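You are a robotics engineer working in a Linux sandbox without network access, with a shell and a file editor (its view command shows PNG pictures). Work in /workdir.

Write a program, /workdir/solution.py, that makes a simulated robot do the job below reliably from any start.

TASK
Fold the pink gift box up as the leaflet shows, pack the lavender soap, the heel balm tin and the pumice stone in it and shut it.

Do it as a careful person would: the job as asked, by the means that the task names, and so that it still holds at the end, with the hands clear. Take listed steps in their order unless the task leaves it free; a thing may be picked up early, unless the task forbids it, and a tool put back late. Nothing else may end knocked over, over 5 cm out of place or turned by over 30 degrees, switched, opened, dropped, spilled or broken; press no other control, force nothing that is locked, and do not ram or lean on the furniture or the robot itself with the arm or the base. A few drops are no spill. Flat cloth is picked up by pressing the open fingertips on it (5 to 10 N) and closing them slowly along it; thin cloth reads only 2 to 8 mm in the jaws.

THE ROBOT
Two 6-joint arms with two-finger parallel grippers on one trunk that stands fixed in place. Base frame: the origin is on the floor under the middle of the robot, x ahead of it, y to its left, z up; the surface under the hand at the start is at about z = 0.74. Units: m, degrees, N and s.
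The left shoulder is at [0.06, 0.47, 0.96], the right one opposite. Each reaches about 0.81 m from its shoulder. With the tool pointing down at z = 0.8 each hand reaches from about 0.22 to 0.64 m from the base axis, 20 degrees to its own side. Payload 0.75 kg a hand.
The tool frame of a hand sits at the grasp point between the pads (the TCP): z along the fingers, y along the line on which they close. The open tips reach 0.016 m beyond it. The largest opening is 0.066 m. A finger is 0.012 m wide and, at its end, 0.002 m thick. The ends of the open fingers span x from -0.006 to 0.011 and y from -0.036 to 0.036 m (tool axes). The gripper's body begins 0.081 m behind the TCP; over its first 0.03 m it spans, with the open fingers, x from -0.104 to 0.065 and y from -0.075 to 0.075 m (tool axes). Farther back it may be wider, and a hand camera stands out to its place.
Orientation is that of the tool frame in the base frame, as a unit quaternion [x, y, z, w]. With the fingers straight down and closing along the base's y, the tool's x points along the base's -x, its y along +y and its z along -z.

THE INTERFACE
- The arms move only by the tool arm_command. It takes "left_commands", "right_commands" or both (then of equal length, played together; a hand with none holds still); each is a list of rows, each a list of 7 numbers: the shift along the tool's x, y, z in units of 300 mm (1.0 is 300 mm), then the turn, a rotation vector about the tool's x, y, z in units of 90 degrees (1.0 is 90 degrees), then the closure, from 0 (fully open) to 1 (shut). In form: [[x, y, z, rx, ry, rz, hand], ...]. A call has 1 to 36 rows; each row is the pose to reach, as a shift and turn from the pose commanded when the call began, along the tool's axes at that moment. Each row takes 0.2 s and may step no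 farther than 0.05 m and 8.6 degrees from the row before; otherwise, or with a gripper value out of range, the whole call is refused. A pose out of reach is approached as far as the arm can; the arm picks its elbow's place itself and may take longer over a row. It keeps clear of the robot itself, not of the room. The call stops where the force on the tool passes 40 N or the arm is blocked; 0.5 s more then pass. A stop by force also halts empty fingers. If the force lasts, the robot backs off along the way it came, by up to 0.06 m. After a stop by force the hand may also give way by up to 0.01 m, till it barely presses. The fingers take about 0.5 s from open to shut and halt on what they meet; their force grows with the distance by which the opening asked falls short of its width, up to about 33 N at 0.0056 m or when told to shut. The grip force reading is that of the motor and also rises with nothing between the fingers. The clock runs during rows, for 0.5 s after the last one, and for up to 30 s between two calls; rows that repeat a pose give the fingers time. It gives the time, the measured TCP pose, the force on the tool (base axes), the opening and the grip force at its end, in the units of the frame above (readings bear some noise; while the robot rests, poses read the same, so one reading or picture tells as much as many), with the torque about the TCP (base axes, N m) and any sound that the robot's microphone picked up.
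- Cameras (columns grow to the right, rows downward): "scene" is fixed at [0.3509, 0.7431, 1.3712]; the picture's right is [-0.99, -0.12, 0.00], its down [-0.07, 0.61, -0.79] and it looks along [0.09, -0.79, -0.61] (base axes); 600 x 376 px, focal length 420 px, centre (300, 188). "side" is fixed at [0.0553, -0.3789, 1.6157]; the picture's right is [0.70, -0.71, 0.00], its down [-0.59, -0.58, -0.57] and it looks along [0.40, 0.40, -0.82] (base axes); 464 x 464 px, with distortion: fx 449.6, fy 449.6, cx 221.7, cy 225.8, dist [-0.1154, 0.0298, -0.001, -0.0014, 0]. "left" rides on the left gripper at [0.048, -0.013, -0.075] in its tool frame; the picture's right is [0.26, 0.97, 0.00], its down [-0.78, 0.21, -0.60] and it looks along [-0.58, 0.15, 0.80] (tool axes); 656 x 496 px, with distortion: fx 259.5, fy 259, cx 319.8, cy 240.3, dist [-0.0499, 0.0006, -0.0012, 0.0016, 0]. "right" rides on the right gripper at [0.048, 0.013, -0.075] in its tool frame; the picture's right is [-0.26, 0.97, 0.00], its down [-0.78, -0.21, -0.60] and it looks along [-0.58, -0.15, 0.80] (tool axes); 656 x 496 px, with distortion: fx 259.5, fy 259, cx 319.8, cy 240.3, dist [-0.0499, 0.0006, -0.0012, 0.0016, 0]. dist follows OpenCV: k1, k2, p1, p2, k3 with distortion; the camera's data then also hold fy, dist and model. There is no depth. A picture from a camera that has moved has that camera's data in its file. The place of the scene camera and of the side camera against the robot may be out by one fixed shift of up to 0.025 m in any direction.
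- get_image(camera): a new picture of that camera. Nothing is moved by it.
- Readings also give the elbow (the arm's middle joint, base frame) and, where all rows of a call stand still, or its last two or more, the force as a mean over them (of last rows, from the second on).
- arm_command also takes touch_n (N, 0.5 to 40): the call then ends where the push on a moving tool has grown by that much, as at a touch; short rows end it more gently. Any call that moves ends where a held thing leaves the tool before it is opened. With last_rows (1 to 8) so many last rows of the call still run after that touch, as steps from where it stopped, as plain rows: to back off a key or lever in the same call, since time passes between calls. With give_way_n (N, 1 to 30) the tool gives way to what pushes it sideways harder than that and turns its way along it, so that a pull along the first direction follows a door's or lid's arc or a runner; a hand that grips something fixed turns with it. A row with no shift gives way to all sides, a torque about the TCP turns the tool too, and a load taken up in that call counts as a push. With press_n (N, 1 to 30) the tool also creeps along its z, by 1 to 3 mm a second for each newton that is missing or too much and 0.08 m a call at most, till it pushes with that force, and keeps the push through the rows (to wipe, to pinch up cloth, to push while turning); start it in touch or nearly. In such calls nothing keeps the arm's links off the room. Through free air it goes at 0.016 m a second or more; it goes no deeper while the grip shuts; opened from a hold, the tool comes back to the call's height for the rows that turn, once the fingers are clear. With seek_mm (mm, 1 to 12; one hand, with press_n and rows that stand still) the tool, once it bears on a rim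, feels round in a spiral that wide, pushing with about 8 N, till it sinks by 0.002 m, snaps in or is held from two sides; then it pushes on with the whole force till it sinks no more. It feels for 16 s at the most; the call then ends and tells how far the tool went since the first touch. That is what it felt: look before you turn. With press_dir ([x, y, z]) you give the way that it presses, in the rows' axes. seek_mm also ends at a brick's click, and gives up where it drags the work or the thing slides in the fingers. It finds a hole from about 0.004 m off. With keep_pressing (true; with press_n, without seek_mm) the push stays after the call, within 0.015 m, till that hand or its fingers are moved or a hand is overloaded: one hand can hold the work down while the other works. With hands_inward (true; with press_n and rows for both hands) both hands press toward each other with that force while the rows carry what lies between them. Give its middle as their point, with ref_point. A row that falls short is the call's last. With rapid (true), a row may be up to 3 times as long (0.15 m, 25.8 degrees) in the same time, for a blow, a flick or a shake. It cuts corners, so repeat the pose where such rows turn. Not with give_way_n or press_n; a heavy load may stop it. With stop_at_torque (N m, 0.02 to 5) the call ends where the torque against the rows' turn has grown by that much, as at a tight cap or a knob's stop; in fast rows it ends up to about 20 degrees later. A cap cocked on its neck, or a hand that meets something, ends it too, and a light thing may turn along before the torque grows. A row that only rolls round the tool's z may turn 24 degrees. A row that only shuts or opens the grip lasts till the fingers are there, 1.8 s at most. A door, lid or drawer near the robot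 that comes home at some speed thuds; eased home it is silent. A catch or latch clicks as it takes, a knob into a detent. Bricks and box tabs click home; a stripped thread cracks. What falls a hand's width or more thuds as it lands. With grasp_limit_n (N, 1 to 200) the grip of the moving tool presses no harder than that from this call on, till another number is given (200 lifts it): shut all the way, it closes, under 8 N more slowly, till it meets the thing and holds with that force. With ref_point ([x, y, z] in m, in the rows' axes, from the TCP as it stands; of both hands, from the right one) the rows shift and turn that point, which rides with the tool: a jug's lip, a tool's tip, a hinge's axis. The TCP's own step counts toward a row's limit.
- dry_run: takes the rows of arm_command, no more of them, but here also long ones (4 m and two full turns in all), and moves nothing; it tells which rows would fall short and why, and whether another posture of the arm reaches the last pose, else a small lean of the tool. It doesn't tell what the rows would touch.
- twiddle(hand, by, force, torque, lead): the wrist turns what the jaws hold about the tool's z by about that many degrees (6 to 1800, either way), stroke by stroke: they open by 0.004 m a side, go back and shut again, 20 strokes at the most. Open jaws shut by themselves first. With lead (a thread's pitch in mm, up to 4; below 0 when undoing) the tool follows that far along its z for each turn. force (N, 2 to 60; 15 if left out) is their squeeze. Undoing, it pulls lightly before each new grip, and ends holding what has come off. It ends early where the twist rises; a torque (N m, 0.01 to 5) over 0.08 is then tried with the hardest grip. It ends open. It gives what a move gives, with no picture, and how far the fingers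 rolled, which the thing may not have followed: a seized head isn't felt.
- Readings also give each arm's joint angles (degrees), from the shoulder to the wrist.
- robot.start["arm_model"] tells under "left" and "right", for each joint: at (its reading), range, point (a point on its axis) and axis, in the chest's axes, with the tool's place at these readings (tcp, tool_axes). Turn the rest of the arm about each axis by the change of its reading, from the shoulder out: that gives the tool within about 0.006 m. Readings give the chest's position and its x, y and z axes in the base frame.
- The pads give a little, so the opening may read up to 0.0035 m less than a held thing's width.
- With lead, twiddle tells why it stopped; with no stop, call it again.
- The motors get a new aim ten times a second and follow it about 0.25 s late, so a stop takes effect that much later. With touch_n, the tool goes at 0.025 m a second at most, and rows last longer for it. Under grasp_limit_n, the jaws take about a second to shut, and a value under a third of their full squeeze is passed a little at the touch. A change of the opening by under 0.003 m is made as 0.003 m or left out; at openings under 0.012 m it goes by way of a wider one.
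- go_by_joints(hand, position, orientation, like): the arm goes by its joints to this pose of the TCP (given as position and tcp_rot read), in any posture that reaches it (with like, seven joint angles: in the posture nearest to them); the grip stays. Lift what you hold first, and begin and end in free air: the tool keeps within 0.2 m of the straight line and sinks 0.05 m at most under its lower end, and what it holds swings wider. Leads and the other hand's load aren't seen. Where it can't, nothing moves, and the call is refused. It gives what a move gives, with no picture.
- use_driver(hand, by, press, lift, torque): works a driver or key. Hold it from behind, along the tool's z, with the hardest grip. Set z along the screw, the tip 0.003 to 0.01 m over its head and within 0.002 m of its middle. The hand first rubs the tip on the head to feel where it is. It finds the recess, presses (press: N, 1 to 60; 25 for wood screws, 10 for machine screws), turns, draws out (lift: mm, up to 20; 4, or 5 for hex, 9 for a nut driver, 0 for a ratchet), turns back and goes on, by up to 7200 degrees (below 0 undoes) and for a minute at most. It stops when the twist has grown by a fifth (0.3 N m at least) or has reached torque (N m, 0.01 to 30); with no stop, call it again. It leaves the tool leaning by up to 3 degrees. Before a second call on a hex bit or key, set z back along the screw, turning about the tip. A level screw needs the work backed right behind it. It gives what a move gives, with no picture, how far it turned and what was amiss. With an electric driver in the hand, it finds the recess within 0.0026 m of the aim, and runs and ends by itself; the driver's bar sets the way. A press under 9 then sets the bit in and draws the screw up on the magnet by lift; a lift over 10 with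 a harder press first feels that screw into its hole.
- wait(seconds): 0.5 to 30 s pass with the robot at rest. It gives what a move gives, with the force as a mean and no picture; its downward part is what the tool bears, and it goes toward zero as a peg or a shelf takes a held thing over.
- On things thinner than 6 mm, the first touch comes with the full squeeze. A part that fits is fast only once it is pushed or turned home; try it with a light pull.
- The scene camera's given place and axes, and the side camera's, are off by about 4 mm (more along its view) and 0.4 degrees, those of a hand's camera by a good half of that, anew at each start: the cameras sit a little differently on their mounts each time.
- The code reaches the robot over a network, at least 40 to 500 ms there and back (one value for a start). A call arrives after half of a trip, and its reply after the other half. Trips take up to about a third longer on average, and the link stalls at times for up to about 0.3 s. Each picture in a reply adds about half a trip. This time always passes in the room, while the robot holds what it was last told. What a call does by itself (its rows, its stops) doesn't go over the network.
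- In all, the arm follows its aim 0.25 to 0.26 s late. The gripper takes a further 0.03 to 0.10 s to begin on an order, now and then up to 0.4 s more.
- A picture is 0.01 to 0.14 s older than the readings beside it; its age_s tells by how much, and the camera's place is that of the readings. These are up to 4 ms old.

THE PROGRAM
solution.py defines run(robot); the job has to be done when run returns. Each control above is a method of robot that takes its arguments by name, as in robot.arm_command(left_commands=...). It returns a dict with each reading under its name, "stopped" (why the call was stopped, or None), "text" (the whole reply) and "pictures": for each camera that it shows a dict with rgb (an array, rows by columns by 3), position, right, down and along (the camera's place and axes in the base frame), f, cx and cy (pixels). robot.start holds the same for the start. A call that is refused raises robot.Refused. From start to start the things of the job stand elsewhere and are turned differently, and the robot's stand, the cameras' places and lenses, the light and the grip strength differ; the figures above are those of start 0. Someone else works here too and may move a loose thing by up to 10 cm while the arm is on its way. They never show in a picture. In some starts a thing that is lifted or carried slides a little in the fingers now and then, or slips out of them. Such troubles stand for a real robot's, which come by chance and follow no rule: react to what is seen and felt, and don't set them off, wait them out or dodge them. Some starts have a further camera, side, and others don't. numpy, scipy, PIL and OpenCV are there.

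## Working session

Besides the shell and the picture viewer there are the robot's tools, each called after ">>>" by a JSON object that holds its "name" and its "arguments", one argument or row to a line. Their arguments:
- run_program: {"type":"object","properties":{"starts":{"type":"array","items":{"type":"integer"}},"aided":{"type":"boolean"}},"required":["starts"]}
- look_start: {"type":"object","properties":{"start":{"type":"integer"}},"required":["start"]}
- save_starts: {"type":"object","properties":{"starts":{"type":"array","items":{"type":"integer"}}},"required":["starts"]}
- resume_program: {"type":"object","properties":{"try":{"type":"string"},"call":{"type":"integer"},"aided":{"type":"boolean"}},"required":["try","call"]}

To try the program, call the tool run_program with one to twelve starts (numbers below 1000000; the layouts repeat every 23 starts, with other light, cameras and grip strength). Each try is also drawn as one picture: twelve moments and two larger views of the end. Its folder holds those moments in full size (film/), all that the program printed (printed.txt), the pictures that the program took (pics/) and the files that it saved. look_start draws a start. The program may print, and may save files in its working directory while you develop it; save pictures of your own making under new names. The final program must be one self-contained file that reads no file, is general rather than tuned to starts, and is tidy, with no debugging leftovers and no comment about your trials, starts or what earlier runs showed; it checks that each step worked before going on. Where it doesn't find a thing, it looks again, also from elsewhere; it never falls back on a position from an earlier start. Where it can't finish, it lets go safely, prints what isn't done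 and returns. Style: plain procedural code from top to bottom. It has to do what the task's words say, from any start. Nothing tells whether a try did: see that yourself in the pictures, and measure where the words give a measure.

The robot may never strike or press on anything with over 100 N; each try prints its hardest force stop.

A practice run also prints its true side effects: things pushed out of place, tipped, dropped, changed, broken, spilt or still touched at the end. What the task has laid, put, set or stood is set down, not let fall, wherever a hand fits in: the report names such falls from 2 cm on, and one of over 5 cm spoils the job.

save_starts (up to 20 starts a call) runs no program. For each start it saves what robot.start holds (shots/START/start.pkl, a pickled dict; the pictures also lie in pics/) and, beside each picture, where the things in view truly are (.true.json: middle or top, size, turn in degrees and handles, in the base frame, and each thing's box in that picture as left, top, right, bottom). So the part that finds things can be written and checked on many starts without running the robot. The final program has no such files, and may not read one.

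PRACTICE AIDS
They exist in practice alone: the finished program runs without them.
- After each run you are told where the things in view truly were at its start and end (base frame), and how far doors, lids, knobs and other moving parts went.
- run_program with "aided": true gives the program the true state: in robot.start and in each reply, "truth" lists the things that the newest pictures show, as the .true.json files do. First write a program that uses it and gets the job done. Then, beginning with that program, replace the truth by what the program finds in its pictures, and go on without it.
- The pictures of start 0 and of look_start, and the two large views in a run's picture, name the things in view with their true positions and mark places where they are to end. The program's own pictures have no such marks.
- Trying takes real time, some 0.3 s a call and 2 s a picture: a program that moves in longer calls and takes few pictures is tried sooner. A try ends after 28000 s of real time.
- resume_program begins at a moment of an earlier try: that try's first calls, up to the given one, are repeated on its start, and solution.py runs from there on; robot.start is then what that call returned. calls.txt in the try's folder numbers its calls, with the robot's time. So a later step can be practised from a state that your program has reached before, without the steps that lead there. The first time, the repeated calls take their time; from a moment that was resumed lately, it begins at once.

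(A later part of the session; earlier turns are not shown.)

```bash
cd /workdir && md5sum main.py solution.py && wc -l p1_base.py p2_vision.py p3_ops.py hook.py && cat p3_ops.py
```

```text
37df83aa534cc513f2f249e8fb969202  main.py
37df83aa534cc513f2f249e8fb969202  solution.py
  453 p1_base.py
  376 p2_vision.py
  664 p3_ops.py
   79 hook.py
 1572 total
# ---------------------------------------------------------------- holding and moving the box

def angle(name):
    return box['angles'][name]


def other(hand):
    return 'right' if hand == 'left' else 'left'


def pin(hand, x, y, R, force=12, z=3):
    """Presses the card down with shut fingertips."""
    spot, tip = np.array([x, y, z]), low_corner(R)
    swing(**{hand: at(spot + 115 * Z, R, tip, grip=OPEN)})
    look_before_touching(hand)
    go(hand, at(spot + 70 * Z, R, tip, grip=0, rows=4), at(spot + 10 * Z, R, tip, step=15))
    settle(hand, 3, 1)
    go(hand, at(spot, R, tip, step=4), waypoint(push=-force * Z, rows=2))


def pinch(hand, point, R, gap=36, check=False):
    """Takes an upright wall between the fingertips."""
    swing(**{hand: at(point + 75 * Z, R, grip=gap)})
    if check:
        look_before_touching(hand)
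    go(hand, at(point + 32 * Z, R), at(point, R, step=10))
    settle(hand, 2.5, 1)
    grasp(hand, 'card')


def unpinch(hand):
    go(hand, waypoint(grip=30, push=ZERO, rows=4), waypoint(by=30 * Z, step=10), waypoint(by=45 * Z))


def side_grip(tilt):
    """Tool over a side wall, leaning along it toward the front."""
    return frame(sin(tilt) * Y - cos(tilt) * Z, -X)


def poses_toward(goal):
    count = int(max(2, np.linalg.norm(goal[:2] - box['pose'][:2]) / 12, abs(goal[2] - box['pose'][2]) / 2.5))
    return np.linspace(box['pose'], goal, count + 1)[1:]


def drag_spot(hand, poses):
    """A spot of the blank that stays on the table and within this hand's reach through all poses, or None."""
    rows, best_row = (slice(60, 201, 10), 160) if hand == 'left' else (slice(-160, -79, 10), -100)
    spots = np.dstack(np.mgrid[-70:71:10, rows]).reshape(-1, 2)
    places = np.array([on_table(spots, pose) for pose in poses])
    reach = np.linalg.norm(places - shoulder(hand)[:2], axis=2)
    fit = (from_edge(places) > 20) & (places[..., 0] > 290) & (reach < 635)
    cost = np.hypot(places[0, :, 0] - 390, 2 * (spots[:, 1] - best_row)) + np.where(fit.all(0), 0, np.inf)
    return np.r_[spots[cost.argmin()], 3] if fit.all(0).any() else None


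def drag(goal):
    """Slides the blank under two fingertips, one near each end, as far toward goal as they can go along."""
    poses, yaw = [box['pose'], *poses_toward(goal)], box['pose'][2]
    while any(drag_spot(hand, poses) is None for hand in HANDS):
        poses.pop()
        if len(poses) < 2:
            raise Trouble('the blank is out of reach')
    spots = {hand: drag_spot(hand, poses) for hand in HANDS}
    leans = {'left': lean(14, 120 - yaw, 180 - yaw), 'right': lean(22, -120 - yaw, 180 - yaw)}

    def on_spot(hand, height, **more):
        return at(spots[hand] + height * Z, leans[hand], low_corner(leans[hand]), **more)

    swing(**{hand: on_spot(hand, 115, grip=OPEN) for hand in HANDS})
    look_before_touching(*HANDS)
    move({hand: [on_spot(hand, 70, grip=0, rows=4), on_spot(hand, 10, step=15), on_spot(hand, 0, step=4),
                 waypoint(push=-7 * Z, rows=2)] for hand in HANDS})

    def pull(by):
        return waypoint(by=by, push=-7 * Z + 4.5 * by / (np.linalg.norm(by) + 1), step=40)

    def shortfall(hand):
        p, R = tool(hand)
        return (places[hand][-1] - p - R @ low_corner(leans[hand])) * [1, 1, 0]

    places = {hand: [np.r_[on_table(spots[hand][:2], pose), 0] for pose in poses] for hand in HANDS}
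    box['pose'] = poses[-1]
    move({hand: [pull(by) for by in np.diff(places[hand], axis=0)] for hand in HANDS})
    for _ in range(2):
        if max(np.linalg.norm(shortfall(hand)) for hand in HANDS) > 4:
            move({hand: [waypoint(by=shortfall(hand), rows=2)] for hand in HANDS})
    move({hand: [waypoint(by=(tool(hand)[0] - aimed(hand)[0]) * [1, 1, 0], push=-7 * Z, rows=2)] for hand in HANDS})
    lift(*HANDS)


def slide(goal):
    """Slides the box by its near side."""
    point, R = np.array([-91.5, -10, 32]), side_grip(25)
    pinch('right', point, R, check=True)
    way = []
    for box['pose'] in poses_toward(goal):
        way.append(at(point + Z, R))
    go('right', *way)
    settle('right')
    unpinch('right')


def supported(place, spot):
    """A place for the box, shifted until this spot of it rests on the table."""
    shifted = [np.array(place) + shift * heading(55) for shift in range(0, 81, 2)]
    return next((pose for pose in shifted if from_edge(on_table(spot, pose)) > 20), shifted[-1])


def bring(goal, exactly=False):
    """Puts the box where both hands can work on it."""
    for slack in (0.6 if exactly else 1, 1, 1.2, 1.4, 1.6, 1.8, 2):
        if (np.abs(box['pose'] - goal) < np.array([9, 13, 4]) * slack).all():
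            return
        (slide if angle('near side') > 65 else drag)(goal)
        survey()
    raise Trouble('the box does not stay where it is put')


# ---------------------------------------------------------------- folding

def rest_angle(bent_to):
    """The angle to which a crease springs back."""
    return np.interp(bent_to, [11, 80, 170], [0, 40, 101])


def tip_blank(top=52):
    """Starts the far side's crease: pins that side and lifts the blank's near edge with one fingertip."""
    hand, u, length, thrust = 'right', -X, 231, 8
    hinge, R = np.array([91.5, -30, 1.5]), astride(-X, 8, 18, 1)
    tip, down = low_corner(R, OPEN / 2), -sin(13) * u - cos(13) * Z
    pin('left', 103, 40, lean(17, 90, 90), 14)
    look(hand)
    outside = hinge + (length + 4) * u
    swing(right=at(outside + 100 * Z, R, tip, grip=OPEN))
    go(hand, at(outside + 40 * Z, R, tip), at(outside + 6 * Z, R, tip, step=10))
    settle(hand)
    go(hand, at(outside - 2 * Z, R, tip, push=-Z, step=3))
    # Unload the joints' friction upward, then push against the edge by the shoulder's swivel alone.
    relax(hand)
    J = forward(hand, arms[hand]['aim'])[2]
    arms[hand]['lag'] = 0.5 * softness(hand, arms[hand]['aim'])[1] * np.tanh(np.linalg.solve(J, np.r_[Z, ZERO]) * 2000)
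    swivel = J[:3, 0] / np.linalg.norm(J[:3, 0])
    go(hand, waypoint(), waypoint(push=4 * swivel * np.sign(swivel[0]), rows=3))
    arms[hand]['aim'] = joints(hand) + arms[hand]['offset']
    start = fingertip(hand, tip)

    def arc(a, force):
        e, n = raised(u, a)
        point = start + ((start - hinge) @ u) * (e - u) + np.interp(a, [12, 40], [0, 12]) * down
        return at(point, R, tip, push=-force * e + min(1, a / 10) * n, step=16)

    go(hand, arc(0, thrust), waypoint(),
       *[arc(a, np.interp(a, [20, 45], [thrust, 3])) for a in (1, 2.5, *np.linspace(5, top, 14))],
       waypoint(rows=8), *[arc(a, 0) for a in np.linspace(top, 15, 9)])
    lift('left')
    go(hand, *[arc(a, 0) for a in (11, 7, 3)], at(outside + 10 * u + 10 * Z, R, tip, push=ZERO, step=8),
       waypoint(by=90 * Z))
    box['angles']['far side'] = rest_angle(top)


def rock(name, holder, spot, point, R, top, goal, give=None):
    """Starts a crease: one hand pins the flap, the other takes a side wall and tips the box over the crease.
    give holds the angles by which creases between the flap and the floor bend along."""
    hand, rest = other(holder), rest_angle(top)

    def tipped(a, give=None):
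        Rp, tp = panel_poses({name: a, **{k: v * min(1, a / 14) for k, v in (give or {}).items()}})[name]
        return at(Rp.T @ (point - tp), Rp.T @ R, step=20)

    pin(holder, *spot, 14)
    look(hand)
    pinch(hand, point, R)
    go(hand, *[tipped(a, give) for a in np.linspace(0, top, 11)[1:]], waypoint(rows=8),
       *[tipped(a) for a in np.linspace(top - 5, rest, 5)])
    box['angles'][name] = rest
    lift(holder, by=110)
    box['pose'] = goal
    go(hand, *[tipped(a) for a in np.linspace(0.7 * rest, 0, 5)])
    unpinch(hand)


def overfold(name, hand, spot, along, length, tilt, sideways, sense, top):
    """Gets a fingertip under a started flap and bends it over to top, from where it springs back."""
    _, hinge, u, _ = PANELS[name]
    hinge, R = hinge + along * np.abs(np.cross(Z, u)), astride(u, tilt, sideways, sense)
    down, first = -sin(tilt + 5) * u - cos(tilt + 5) * Z, max(12, angle(name) - 5)

    def arc(a, inward=0.0, press=0.0, step=8):
        e, n = raised(u, a)
        grip = np.interp(a, [60, 110], [OPEN, 22])
        reach = (length - 11) * e if a > 85 - tilt else length * e + min(12, 0.75 * length * sin(a)) * down
        return at(hinge + reach - 1.5 * n, R, low_corner(R, sense * grip / 2), grip=grip,
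                  push=press * n - inward * e, step=step)

    def reached():
        d = fingertip(hand, low_corner(R, sense * opening(hand) / 2)) - hinge
        return (np.degrees(np.arctan2(d[2], d @ u) + 1.5 / np.hypot(d[2], d @ u)) + 90) % 360 - 90

    pin(other(hand), *spot)
    look(hand)
    beside = dict(arc(first), by=box_frame()[0] @ (10 * u))
    swing(**{hand: dict(beside, p=beside['p'] + beside['by'] + 95 * Z)})
    go(hand, dict(beside, by=beside['by'] + 20 * Z, step=25), beside)
    settle(hand)
    middle = max(first, 70)
    go(hand, *[arc(a, np.interp(a, [35, 70], [5, 0]), np.interp(a, [first, first + 20], [0, 3]), 5)
               for a in np.linspace(first, middle, 8)],
       *[arc(a, press=3) for a in np.linspace(middle + 10, top, 8)])
    extra = 0
    for _ in range(3):
        if top - reached() > 5:
            extra += min(top - 2 - reached(), 8)
            go(hand, arc(top + extra, press=3))
    call('wait', seconds=6)
    if reached() > top - 14:
        link['done'].add(name)
    box['angles'][name] = rest_angle(reached())
    box['angles'].update({ear: min(0, 2 * (141 - reached())) for ear in HINGES if PANELS[ear][0] == name})
    go(hand, *[arc(a, step=10) for a in np.linspace(top - 10, 75, 6)],
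       at(hinge + 0.35 * length * u + 90 * Z, R, low_corner(R, sense * OPEN / 2), grip=OPEN))
    lift(other(hand), by=110)


def fold_ear(hand, name, top=148):
    """Pinches an ear of an upright side and turns it inward about its crease."""
    sx, sy = np.sign(PANELS[name][1][:2])

    def grip_at(a, z=33, **more):
        d = np.array([-sx * sin(a), sy * cos(a), 0])
        return at(np.array([sx * 91.5, sy * 73.3, z]) + 36 * d, frame(-Z, np.cross(-Z, sx * d)), **more)

    first = max(angle(name), -15)    # the wrist rolls no farther; the closing fingers bring the ear along
    swing(**{hand: grip_at(first, 110, grip=48)})
    go(hand, grip_at(first, 62), grip_at(first, step=10))
    settle(hand, 2.5, 1)
    grasp(hand, name)
    for a0, a1 in ((first, 80), (80, top)):
        go(hand, *[grip_at(a) for a in np.linspace(a0, a1, 15)[1:]])
        box['angles'][name] = rest_angle(a1)
    call('wait', seconds=4)
    if opening(hand) < 0.8:
        raise Trouble(f'the {name} slipped')
    go(hand, *[grip_at(a) for a in np.linspace(top, 86, 11)[1:]], waypoint(grip=30, rows=4),
       grip_at(86, 62, step=10), grip_at(86, 110))
    box['angles'][name] = 86
    link['done'].add(name)


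def fold_ears(hand, end, spot):
    """Folds in both ears at one end while the other hand holds the box down."""
    pin(other(hand), *spot, 8)
    look(hand)
    for side in ('far', 'near'):
        if f'{side} {end} ear' not in link['done']:
            fold_ear(hand, f'{side} {end} ear')
    lift(other(hand))


def on_inner_wall(wall, roll, r):
    """A point of the inner wall's outer face, r from its crease, and that wall's direction and normal."""
    e, n = raised(-Y, wall + roll)
    top = np.array([0, -76.5, 1.5]) + 48.2 * raised(-Y, wall)[0] + 6.7 * raised(-Y, wall + min(0.85 * roll, 90))[0]
    return top + r * e - 1.5 * n, e, n


def raise_front():
    """Gets a fingertip under the started front wall and pushes it up against the ears."""
    hand, R = 'right', astride(-Y, 24, 6, -1)
    tip = low_corner(R, -OPEN / 2)

    def under(wall, roll, inward, press, depth):
        point, e, n = on_inner_wall(wall, roll, 46)
        return at(point + depth * R[:, 2], R, tip, push=press * n - inward * e, step=6)

    def behind(wall, roll, press, grip):
        point, _, n = on_inner_wall(wall, roll, 33)
        return at(point, R, low_corner(R, -grip / 2), grip=grip, push=press * n, step=8)

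    pin('left', 0, 25, lean(32, 95, -95))
    look(hand, bent=['front wall', 'wall top'])
    first = np.clip(angle('front wall') - 8, 5, 25)
    beside = on_inner_wall(first, 0, 46)[0] + 9 * R[:, 2] - 14 * Y
    swing(right=at(beside + 90 * Z, R, tip, grip=OPEN))
    go(hand, at(beside + 20 * Z, R, tip), at(beside, R, tip, step=8))
    settle(hand)
    go(hand, under(first, 0, 2, 0, 9), under(first + 8, 10, 3, 1, 11), under(35, 15, 2, 2, 13),
       under(45, 15, 0, 2.5, 14), behind(60, 15, 2.5, 66), behind(75, 15, 2.5, 60), behind(88, 15, 3, 45),
       behind(90, 25, 4, 35), behind(90, 45, 4, 30))
    call('wait', seconds=2)
    go(hand, behind(90, 25, 2, 35), behind(80, 15, 0, 45), behind(60, 10, 0, 66), behind(45, 5, 0, 66),
       at(np.array([0, -175, 75]), R, tip), waypoint(by=55 * Z))
    box['angles'].update({'front wall': 50, 'wall top': 18, 'inner wall': 2})
    lift('left')


def lock_front():
    """Rolls the inner wall over the ears between both fingers and squeezes its tabs into their slots."""
    hand = 'right'

    def behind(wall, roll, press, grip=0, tilt=30, **more):
        point, _, n = on_inner_wall(wall, roll, 33)
        return at(point, astride(-Y, tilt, 6, -1), np.array([5.5, grip / 2 + 2, 16]), grip=grip, push=press * n, **more)

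    def outer_finger(y, z, tilt, gap, press=0, **more):
        return at(np.array([0, y, z]), astride(-Y, tilt, 6, -1), np.array([5.5, -gap / 2, 16]),
                  push=-press * Z, **{'grip': gap, **more})

    def between(roll, z, press, r):
        dy, dz = on_inner_wall(90, roll, r)[0][1:] - [-78, z]
        return outer_finger(-78, z, np.degrees(np.arctan2(dz, dy)), np.hypot(dy, dz), press, step=4, rows=2)

    pin('left', 0, 58, lean(36, 95, -95))
    look(hand)
    if 'rolled' not in link['done']:
        swing(right=outer_finger(-175, 130, 30, 0))
        go(hand, waypoint(by=-65 * Z), *[behind(wall, roll, press, step=8) for wall, roll, press in
                                         ((40, 5, 0), (60, 10, 1.5), (75, 15, 2), (88, 25, 3))])
        go(hand, behind(90, 50, 3, 0, 22, step=5), behind(90, 68, 3, 0, 10, step=5),
           behind(90, 68, 3, 58, 10, rows=6), behind(90, 70, 3, 58, 28, step=5))
    else:
        swing(right=outer_finger(-130, 110, 35, OPEN))
        go(hand, outer_finger(-130, 28, 35, OPEN, step=12), outer_finger(-100, 32, 35, 64, step=6),
           outer_finger(-78, 38, 32, 58, step=6))
    link['done'].add('rolled')
    box['angles'].update({'front wall': 52, 'wall top': 45, 'inner wall': 55})
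    # Pressed close to its crease the wall top bends first; farther out, the inner wall follows.
    go(hand, between(75, 40, 3, 33), between(80, 42, 4, 22), between(88, 42, 7, 11))
    go(hand, between(112, 38, 12, 11), waypoint(rows=6))
< truncated lines 337-344 >
...clicks + 2:
            go(hand, outer_finger(-78, 8, tilt, 9, press, grip=0, rows=4))
    go(hand, outer_finger(-78, 10, 0, 9, grip=0, rows=3), outer_finger(-88, 10, 0, 30, rows=4),
       waypoint(by=65 * Z, step=15))
    if link['clicks'] > clicks:
        box['angles'].update(dict.fromkeys(['front wall', 'wall top', 'inner wall'], 90))
        go(hand, outer_finger(-72, 62, 5, 0, rows=5))
        settle(hand, 1.5)
        go(hand, outer_finger(-72, 52, 5, 0, step=4), waypoint(push=-20 * Z, rows=6), waypoint(rows=4),
           waypoint(push=ZERO))
    lift(*HANDS)


# ---------------------------------------------------------------- packing

def look_down(hand, x, y):
    """A picture from over this place, with the other hand out of the way."""
    swing(**{hand: dict(lookout(hand), p=np.array([x, y, TABLE + 230])), other(hand): lookout(other(hand))})
    return picture(hand)


def views_of_table():
    yield picture('right')
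    yield picture('left')
    for viewpoint in (('right', 300, -330), ('right', 470, -160), ('left', 460, 130), ('left', 330, 520),
                      ('right', 520, -330), ('right', 360, -50)):
        yield look_down(*viewpoint)
    yield picture('scene')


def locate(name):
    """Looks for a gift from one place after another."""
    for pic in views_of_table():
        place = find_gifts(pic).get(name)
        if place is not None:
            return place
    raise Trouble(f'the {name} is not in sight')


def nearer_hand(place):
    return min(HANDS, key=lambda hand: np.linalg.norm(shoulder(hand)[:2] - place[:2]))


def reach_down(hand, point, R):
    """The tool's pose with the fingertips at point, leaning from R toward the shoulder as far as need be."""
    toward = np.degrees(np.arctan2(*(shoulder(hand) - point)[1::-1]))
    for tilt in range(0, 43, 2):
        leaning = turn(heading(toward + 90), tilt) @ R
        p = point + 20 * abs(leaning[2, 1]) * Z - leaning @ TIP
        if all(posture(hand, p + z * Z - 15 * heading(toward), leaning) is not None for z in (0, 90)):
            return p, leaning
    raise Trouble(f'the {hand} hand cannot reach {np.round(point)}')


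def grasp_of(hand, name, place):
    """The tool's pose for taking a gift across its width."""
    x, y, long_side = place
    if name == 'heel balm tin':    # it is round, so the hand may turn as suits it
        closing = heading(90 + np.degrees(np.arctan2(max(y, 0), x)))
    else:
        closing = heading((long_side + 125) % 180 - 35)
    return reach_down(hand, np.array([x, y, TABLE + 8]), frame(-Z, closing))


def hover_over(hand, name, place):
    """Brings a hand over a gift, and follows the gift if it has been moved. Gives its place."""
    for _ in range(3):
        p, R = grasp_of(hand, name, place)
        swing(**{hand: waypoint(p + 90 * Z, R, grip=OPEN)})
        go(hand, waypoint(by=-40 * Z))
        settle(hand, 2.5, 1)
        expected, place = place, find_gifts(picture(hand)).get(name)
        if place is None:
            break
        if np.linalg.norm(place[:2] - expected[:2]) < 12:
            return place
    raise Trouble(f'the {name} is not where it was seen')


def carry(hand, name, place, goal, closing):
    """Takes a gift from its place and sets it down at goal, with its width along closing."""
    width = GIFTS[name]['size'][0]
    park(other(hand))
    p, R = grasp_of(hand, name, hover_over(hand, name, place))
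    pitch = np.clip(np.degrees(np.arctan2(R[2, 0], -R[2, 2])), -27, 27)
    p_goal, R_goal = reach_down(hand, goal + ((p + R @ TIP)[2] - TABLE) * Z, frame(-Z, closing) @ turn(Y, pitch))
    go(hand, waypoint(p + 30 * Z, R, step=12))
    settle(hand)
    go(hand, waypoint(p, step=8))
    settle(hand, 2.5, 1)
    try:
        grasp(hand, name, width - 1, 5)
        go(hand, waypoint(by=25 * Z, step=10), waypoint(by=45 * Z, step=15))
        if max(p[1], p_goal[1]) > box['pose'][1] + 200:    # the way leads over the lid
            swing(**{hand: waypoint((p + p_goal) / 2 + 150 * Z, R_goal)})
        swing(**{hand: waypoint(p_goal + 72 * Z, R_goal)})
        look_before_touching(other(hand))
        go(hand, waypoint(p_goal + 52 * Z))
        settle(hand)
        go(hand, waypoint(p_goal + 10 * Z, step=8), waypoint(p_goal - Z, push=-Z, step=4))
    except Trouble:
        if abs(opening(hand) - width) < 6:
            lift(hand, by=max((p - aimed(hand)[0])[2] + 75, 0))
            swing(**{hand: waypoint(p + 70 * Z, R)})
            go(hand, waypoint(p, step=8))
        go(hand, waypoint(grip=OPEN, rows=4))
        raise
    go(hand, waypoint(p_goal, grip=width + 7, push=ZERO, rows=4), waypoint(by=50 * Z, step=10),
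       waypoint(by=40 * Z, grip=OPEN))


def in_the_way(places):
    """Whether gifts at these places (x, y) lie where the box is folded."""
    return (places[..., 0] < 630) & (places[..., 1] > -200) & (places[..., 1] < 490)


def set_aside(name):
    """Moves a gift to the nearest bare spot of the table that is out of the way."""
    place = locate(name)
    hand = nearer_hand(place)
    middle = np.array([300, 550] if hand == 'left' else [560, -230])
    bare = [from_above(pic, pic['teal'], 4, TABLE) for pic in (look_down(hand, *middle - [x, 0]) for x in (-20, 50))]
    room = 4 * cv2.distanceTransform(np.uint8(np.max(bare, axis=0) > 0.5), cv2.DIST_L2, 5)
    spots = grid(4)[(room > 55) & ~in_the_way(grid(4) - [20, 20 * np.sign(middle[1])]) & (grid(4)[..., 0] > 302)]
    if not len(spots):
        raise Trouble(f'there is no room for the {name}')
    spot = spots[np.linalg.norm(spots - shoulder(hand)[:2], axis=1).argmin()]
    carry(hand, name, place, np.r_[spot, TABLE], np.cross(Z, np.r_[spot, 0]))


def packing_place():
    return supported((380, -40, 0), GIFTS['heel balm tin']['spot'])


def pack(name):
    """Lays a gift at its spot in the box and checks that it hides the floor there."""
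    place, spot = locate(name), on_table(GIFTS[name]['spot'], box['pose'])
    if np.linalg.norm(place[:2] - spot) > 15:
        hand = nearer_hand(place)
        carry(hand, name, place, np.r_[spot, TABLE + 3], heading(box['pose'][2] + 90))
        pic = picture(hand)
        if from_above(pic, pic['pink'], 2, TABLE + 22)[np.linalg.norm(grid(2) - spot, axis=2) < 13].mean() > 0.4:
            raise Trouble(f'the {name} does not lie at its spot')
    link['done'].add(name)


# ---------------------------------------------------------------- shutting

def on_lid(wall, lid, r):
    """A point of the lid's outer face, r from its crease, and the lid's direction and normal."""
    e, n = raised(Y, wall + lid)
    return np.array([0, 76.5, 1.5]) + 48 * raised(Y, wall)[0] + r * e - 1.5 * n, e, n


def behind_lid(wall, lid, press, r=112, tilt=40, step=8):
    """Waypoint at which the left fingertips push on the lid."""
    point, e, n = on_lid(wall, lid, r)
    return at(point, lean(tilt, 90, 90), np.array([10, 0, 16]), grip=0, push=press * (n + 0.3 * e), step=step)


def lid_swing():
    """0 with the lid flat on the table, 180 with it shut."""
    return angle('back wall') + angle('lid')


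def raise_lid():
    """The left hand gets behind the lid and swings it up; while it lies low, the right one holds the box."""
    low = lid_swing() < 75
    if low:
        bring(packing_place())
        pinch('right', np.array([-91.5, -10, 42]), side_grip(50), check=True)
        go('right', waypoint(push=-8 * Z, rows=2))
        look('left', bent=['back wall', 'lid'])
    ajar, start = np.clip(angle('lid'), 0, 50), lid_swing()
    sweep = [behind_lid(min(90, total - max(a, ajar)), max(a, ajar), press, r, tilt, 12)
             for total, a, press, r, tilt in ((20, 0, 1, 108, 60), (37, 2, 1.5, 108, 60), (54, 4, 1.5, 108, 60),
                                              (68, 6, 1.5, 109, 56), (83, 8, 2, 110, 52), (98, 10, 2, 111, 48),
                                              (110, 20, 2.5, 112, 44), (122, 32, 2.5, 112, 40))
             if total > min(start - 15, 121)]
    behind = dict(sweep[0], p=sweep[0]['p'] + box_frame()[0] @ (68 * Y - 25 * Z * (start < 35)), push=ZERO)
    swing(left=dict(behind, p=behind['p'] + 80 * Z))
    go('left', dict(behind, step=20), waypoint(by=box_frame()[0] @ (-60 * Y), step=10), *sweep)
    if low:
        back = -aimed('right')[1][:, 2]
        go('right', waypoint(grip=24, push=ZERO, rows=4), waypoint(by=50 * back, step=12), waypoint(by=60 * back))
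    box['angles'].update({'back wall': 70, 'lid': 55})


def shut():
    """The left hand lowers the lid while the right one tucks the flap in."""
    R = lean(52, -90, 90)

    def on_flap(y, z, press=0, step=6):
        return at(np.array([0, y, z]), R, np.array([10, 0, 16]), grip=0, push=press * Y, step=step, rows=2)

    raise_lid()
    swing(right=on_flap(-190, 150))
    go('left', behind_lid(90, 45, 2.5), behind_lid(90, 62, 2.5))
    go('right', on_flap(-89, 112, step=15))
    settle('right')
    go('right', on_flap(-74, 96), on_flap(-66, 90, 2), on_flap(-62, 87, 2))
    move({'left': [behind_lid(90, 72, 1.5, step=5)], 'right': [on_flap(-66, 63, 3)]})
    box['angles'].update({'back wall': 86, 'lid': 80, 'flap': 90})
    # Once the flap stands on the wall, the left fingertips keep the box from sliding away from the right ones.
    for depth in range(-63, -30, 4):
        lid = np.interp(depth, [-63, -55, -30], [73.5, 75.5, 76.5])
        move({'left': [behind_lid(90, lid, 3, step=3)], 'right': [on_flap(depth, 63, 3, 2)]})
        if lid > 75 and (tool('left')[0] - aimed('left')[0])[2] < 1:
            break
    go('right', on_flap(-70, 66), on_flap(-85, 80), on_flap(-100, 90))
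    go('left', behind_lid(90, 81, 3, step=4))
    if (tool('left')[0] - aimed('left')[0])[2] > 8:
        raise Trouble('the flap does not go in')
    box['angles'].update({'back wall': 88, 'lid': 90})
    go('right', on_flap(-140, 120, step=20))
    go('left', behind_lid(90, 85, 5), behind_lid(90, 90, 6), waypoint(push=-10 * Z, rows=4))
    call('wait', seconds=10)
    link['done'].add('lid')
    lift('left')


# ---------------------------------------------------------------- the job

def achieve(what, place, hinges, done, action, *arguments):
    """Does one step at its place on the table, looks at the result and tries again if need be."""
    for attempt in range(5):
        try:
            if place is not None:
                bring(np.array(place, float), exactly=attempt > 0)
            action(*arguments)
        except Trouble as trouble:
            print(f'{what}: {trouble}')
            back_off()
        survey(hinges)
        if done():
            return
    raise Stuck(what)


def start_crease(name, place, holder, spot, point, tilt, top, goal, give=None):
    achieve(f'starting the crease of the {name}', place, [name], lambda: angle(name) > 7,
            rock, name, holder, spot, np.array(point), side_grip(tilt), top, np.array(goal, float), give)


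def stand_up(name, place, hand, spot, approach, top):
    achieve(f'folding the {name}', place, [name], lambda: name in link['done'] and angle(name) > rest_angle(top) - 22,
            overfold, name, hand, spot, *approach, top)


def get_ready():
    for hand in HANDS:
        jump(hand, lookout(hand))
    for _ in range(3):
        try:
            return calibrate()
        except Trouble as trouble:
            print(f'Looking again: {trouble}')
    raise Stuck('finding the flat box')


def make_room():
    for name in GIFTS:
        if in_the_way(locate(name)[:2]):
            achieve(f'setting the {name} aside', None, [], lambda: not in_the_way(locate(name)[:2]), set_aside, name)


def fold_sides():
    achieve('starting the crease of the far side', (405, 40, 0), ['far side'], lambda: angle('far side') > 7, tip_blank)
    stand_up('far side', (405, 40, 0), 'left', (-35, -15, lean(22, -113, 99), 10), (22, 48, 8, 28, -1), 150)
    start_crease('near side', (402, 36, 0), 'left', (-102, 58, lean(18, 76, 40)), (91.5, -40, 28), 25, 46, (404, 10, 0))
    stand_up('near side', (406, 10, 0), 'right', (40, 14, lean(22, 85, -130), 10), (-20, 48, 8, 24, 1), 150)


def fold_all_ears():
    for hand, end, place, spot in (('left', 'back', (402, 10, 0), (55, -105, lean(22, -100, 100))),
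                                   ('right', 'front', (382, 0, 0), (0, 135, lean(22, 100, -100)))):
        ears = {f'far {end} ear', f'near {end} ear'}
        achieve(f'folding the {end} ears in', place, sorted(ears), lambda: ears <= link['done'],
                fold_ears, hand, end, spot)


def fold_front():
    first, place = supported((384, 4, 0), (0, -88)), supported((388, 26, 0), (0, -80))
    hinges = ['front wall', 'wall top', 'inner wall']
    start_crease('front wall', first, 'right', (0, -88, lean(26, -65, 166)), (-91.5, 18, 30), -35, 46, place)
    achieve('raising the front wall', place, hinges, lambda: angle('front wall') > 35, raise_front)
    achieve('locking the inner wall', place, hinges, lambda: link['clicks'] and angle('front wall') > 80, lock_front)
    box['locked'] = hinges + ['near side', 'far side', 'near front ear', 'far front ear']
    box['angles'].update(dict.fromkeys(box['locked'], 90))


def fold_lid():
    give = {'lid': 3, 'back wall': 1}
    start_crease('far wing', (405, -58, 0), 'left', (98, 200, lean(15, 90, -90)),
                 (-91.5, 40, 28), 30, 42, (407, -58, 0), give)
    start_crease('near wing', (405, -58, 0), 'left', (-98, 200, lean(15, 110, -90)),
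                 (91.5, 20, 28), 22, 42, (390, -68, 0), give)
    start_crease('flap', (390, -68, 0), 'left', (0, 278, lean(15, 90, -90)),
                 (-91.5, -25, 30), 50, 38, (405, -68, 0), {'lid': 8, 'back wall': 5})
    spot = (18, 152, lean(33, -118, 180), 12)
    stand_up('near wing', (405, -68, 0), 'left', spot, (35, 40, 12, -6, -1), 160)
    stand_up('far wing', (405, -68, 0), 'left', spot, (32, 40, 10, 22, -1), 160)
    stand_up('flap', (405, -68, 0), 'left', (-3, 187, lean(35, -119, 198), 14), (35, 40.3, 24, -3, 1), 119)
    start_crease('back wall', (405, -68, 0), 'left', (0, 90, lean(22, 90, -90)),
                 (-91.5, -30, 30), 50, 55, packing_place())


def pack_gifts():
    for name in GIFTS:
        achieve(f'packing the {name}', packing_place(), [], lambda: name in link['done'], pack, name)


def shut_lid():
    achieve('shutting the lid', None, ['back wall', 'lid'], lambda: 'lid' in link['done'] and lid_swing() > 173, shut)


def run(robot):
    connect(robot)
    steps = [(get_ready, 'finding the box'), (make_room, 'making room'), (fold_sides, 'folding the sides'),
             (fold_all_ears, 'folding the ears'), (fold_front, 'folding the front wall'), (fold_lid, 'folding the lid'),
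             (pack_gifts, 'packing the gifts'), (shut_lid, 'shutting the box')]
    for k, (step, _) in enumerate(steps):
        try:
            step()
        except (Trouble, Stuck) as reason:
            back_off()
            print(f'Stopped at: {reason}. Not done: ' + ', '.join(name for _, name in steps[k:]))
            return
    print('The box is folded, packed and shut.')
```

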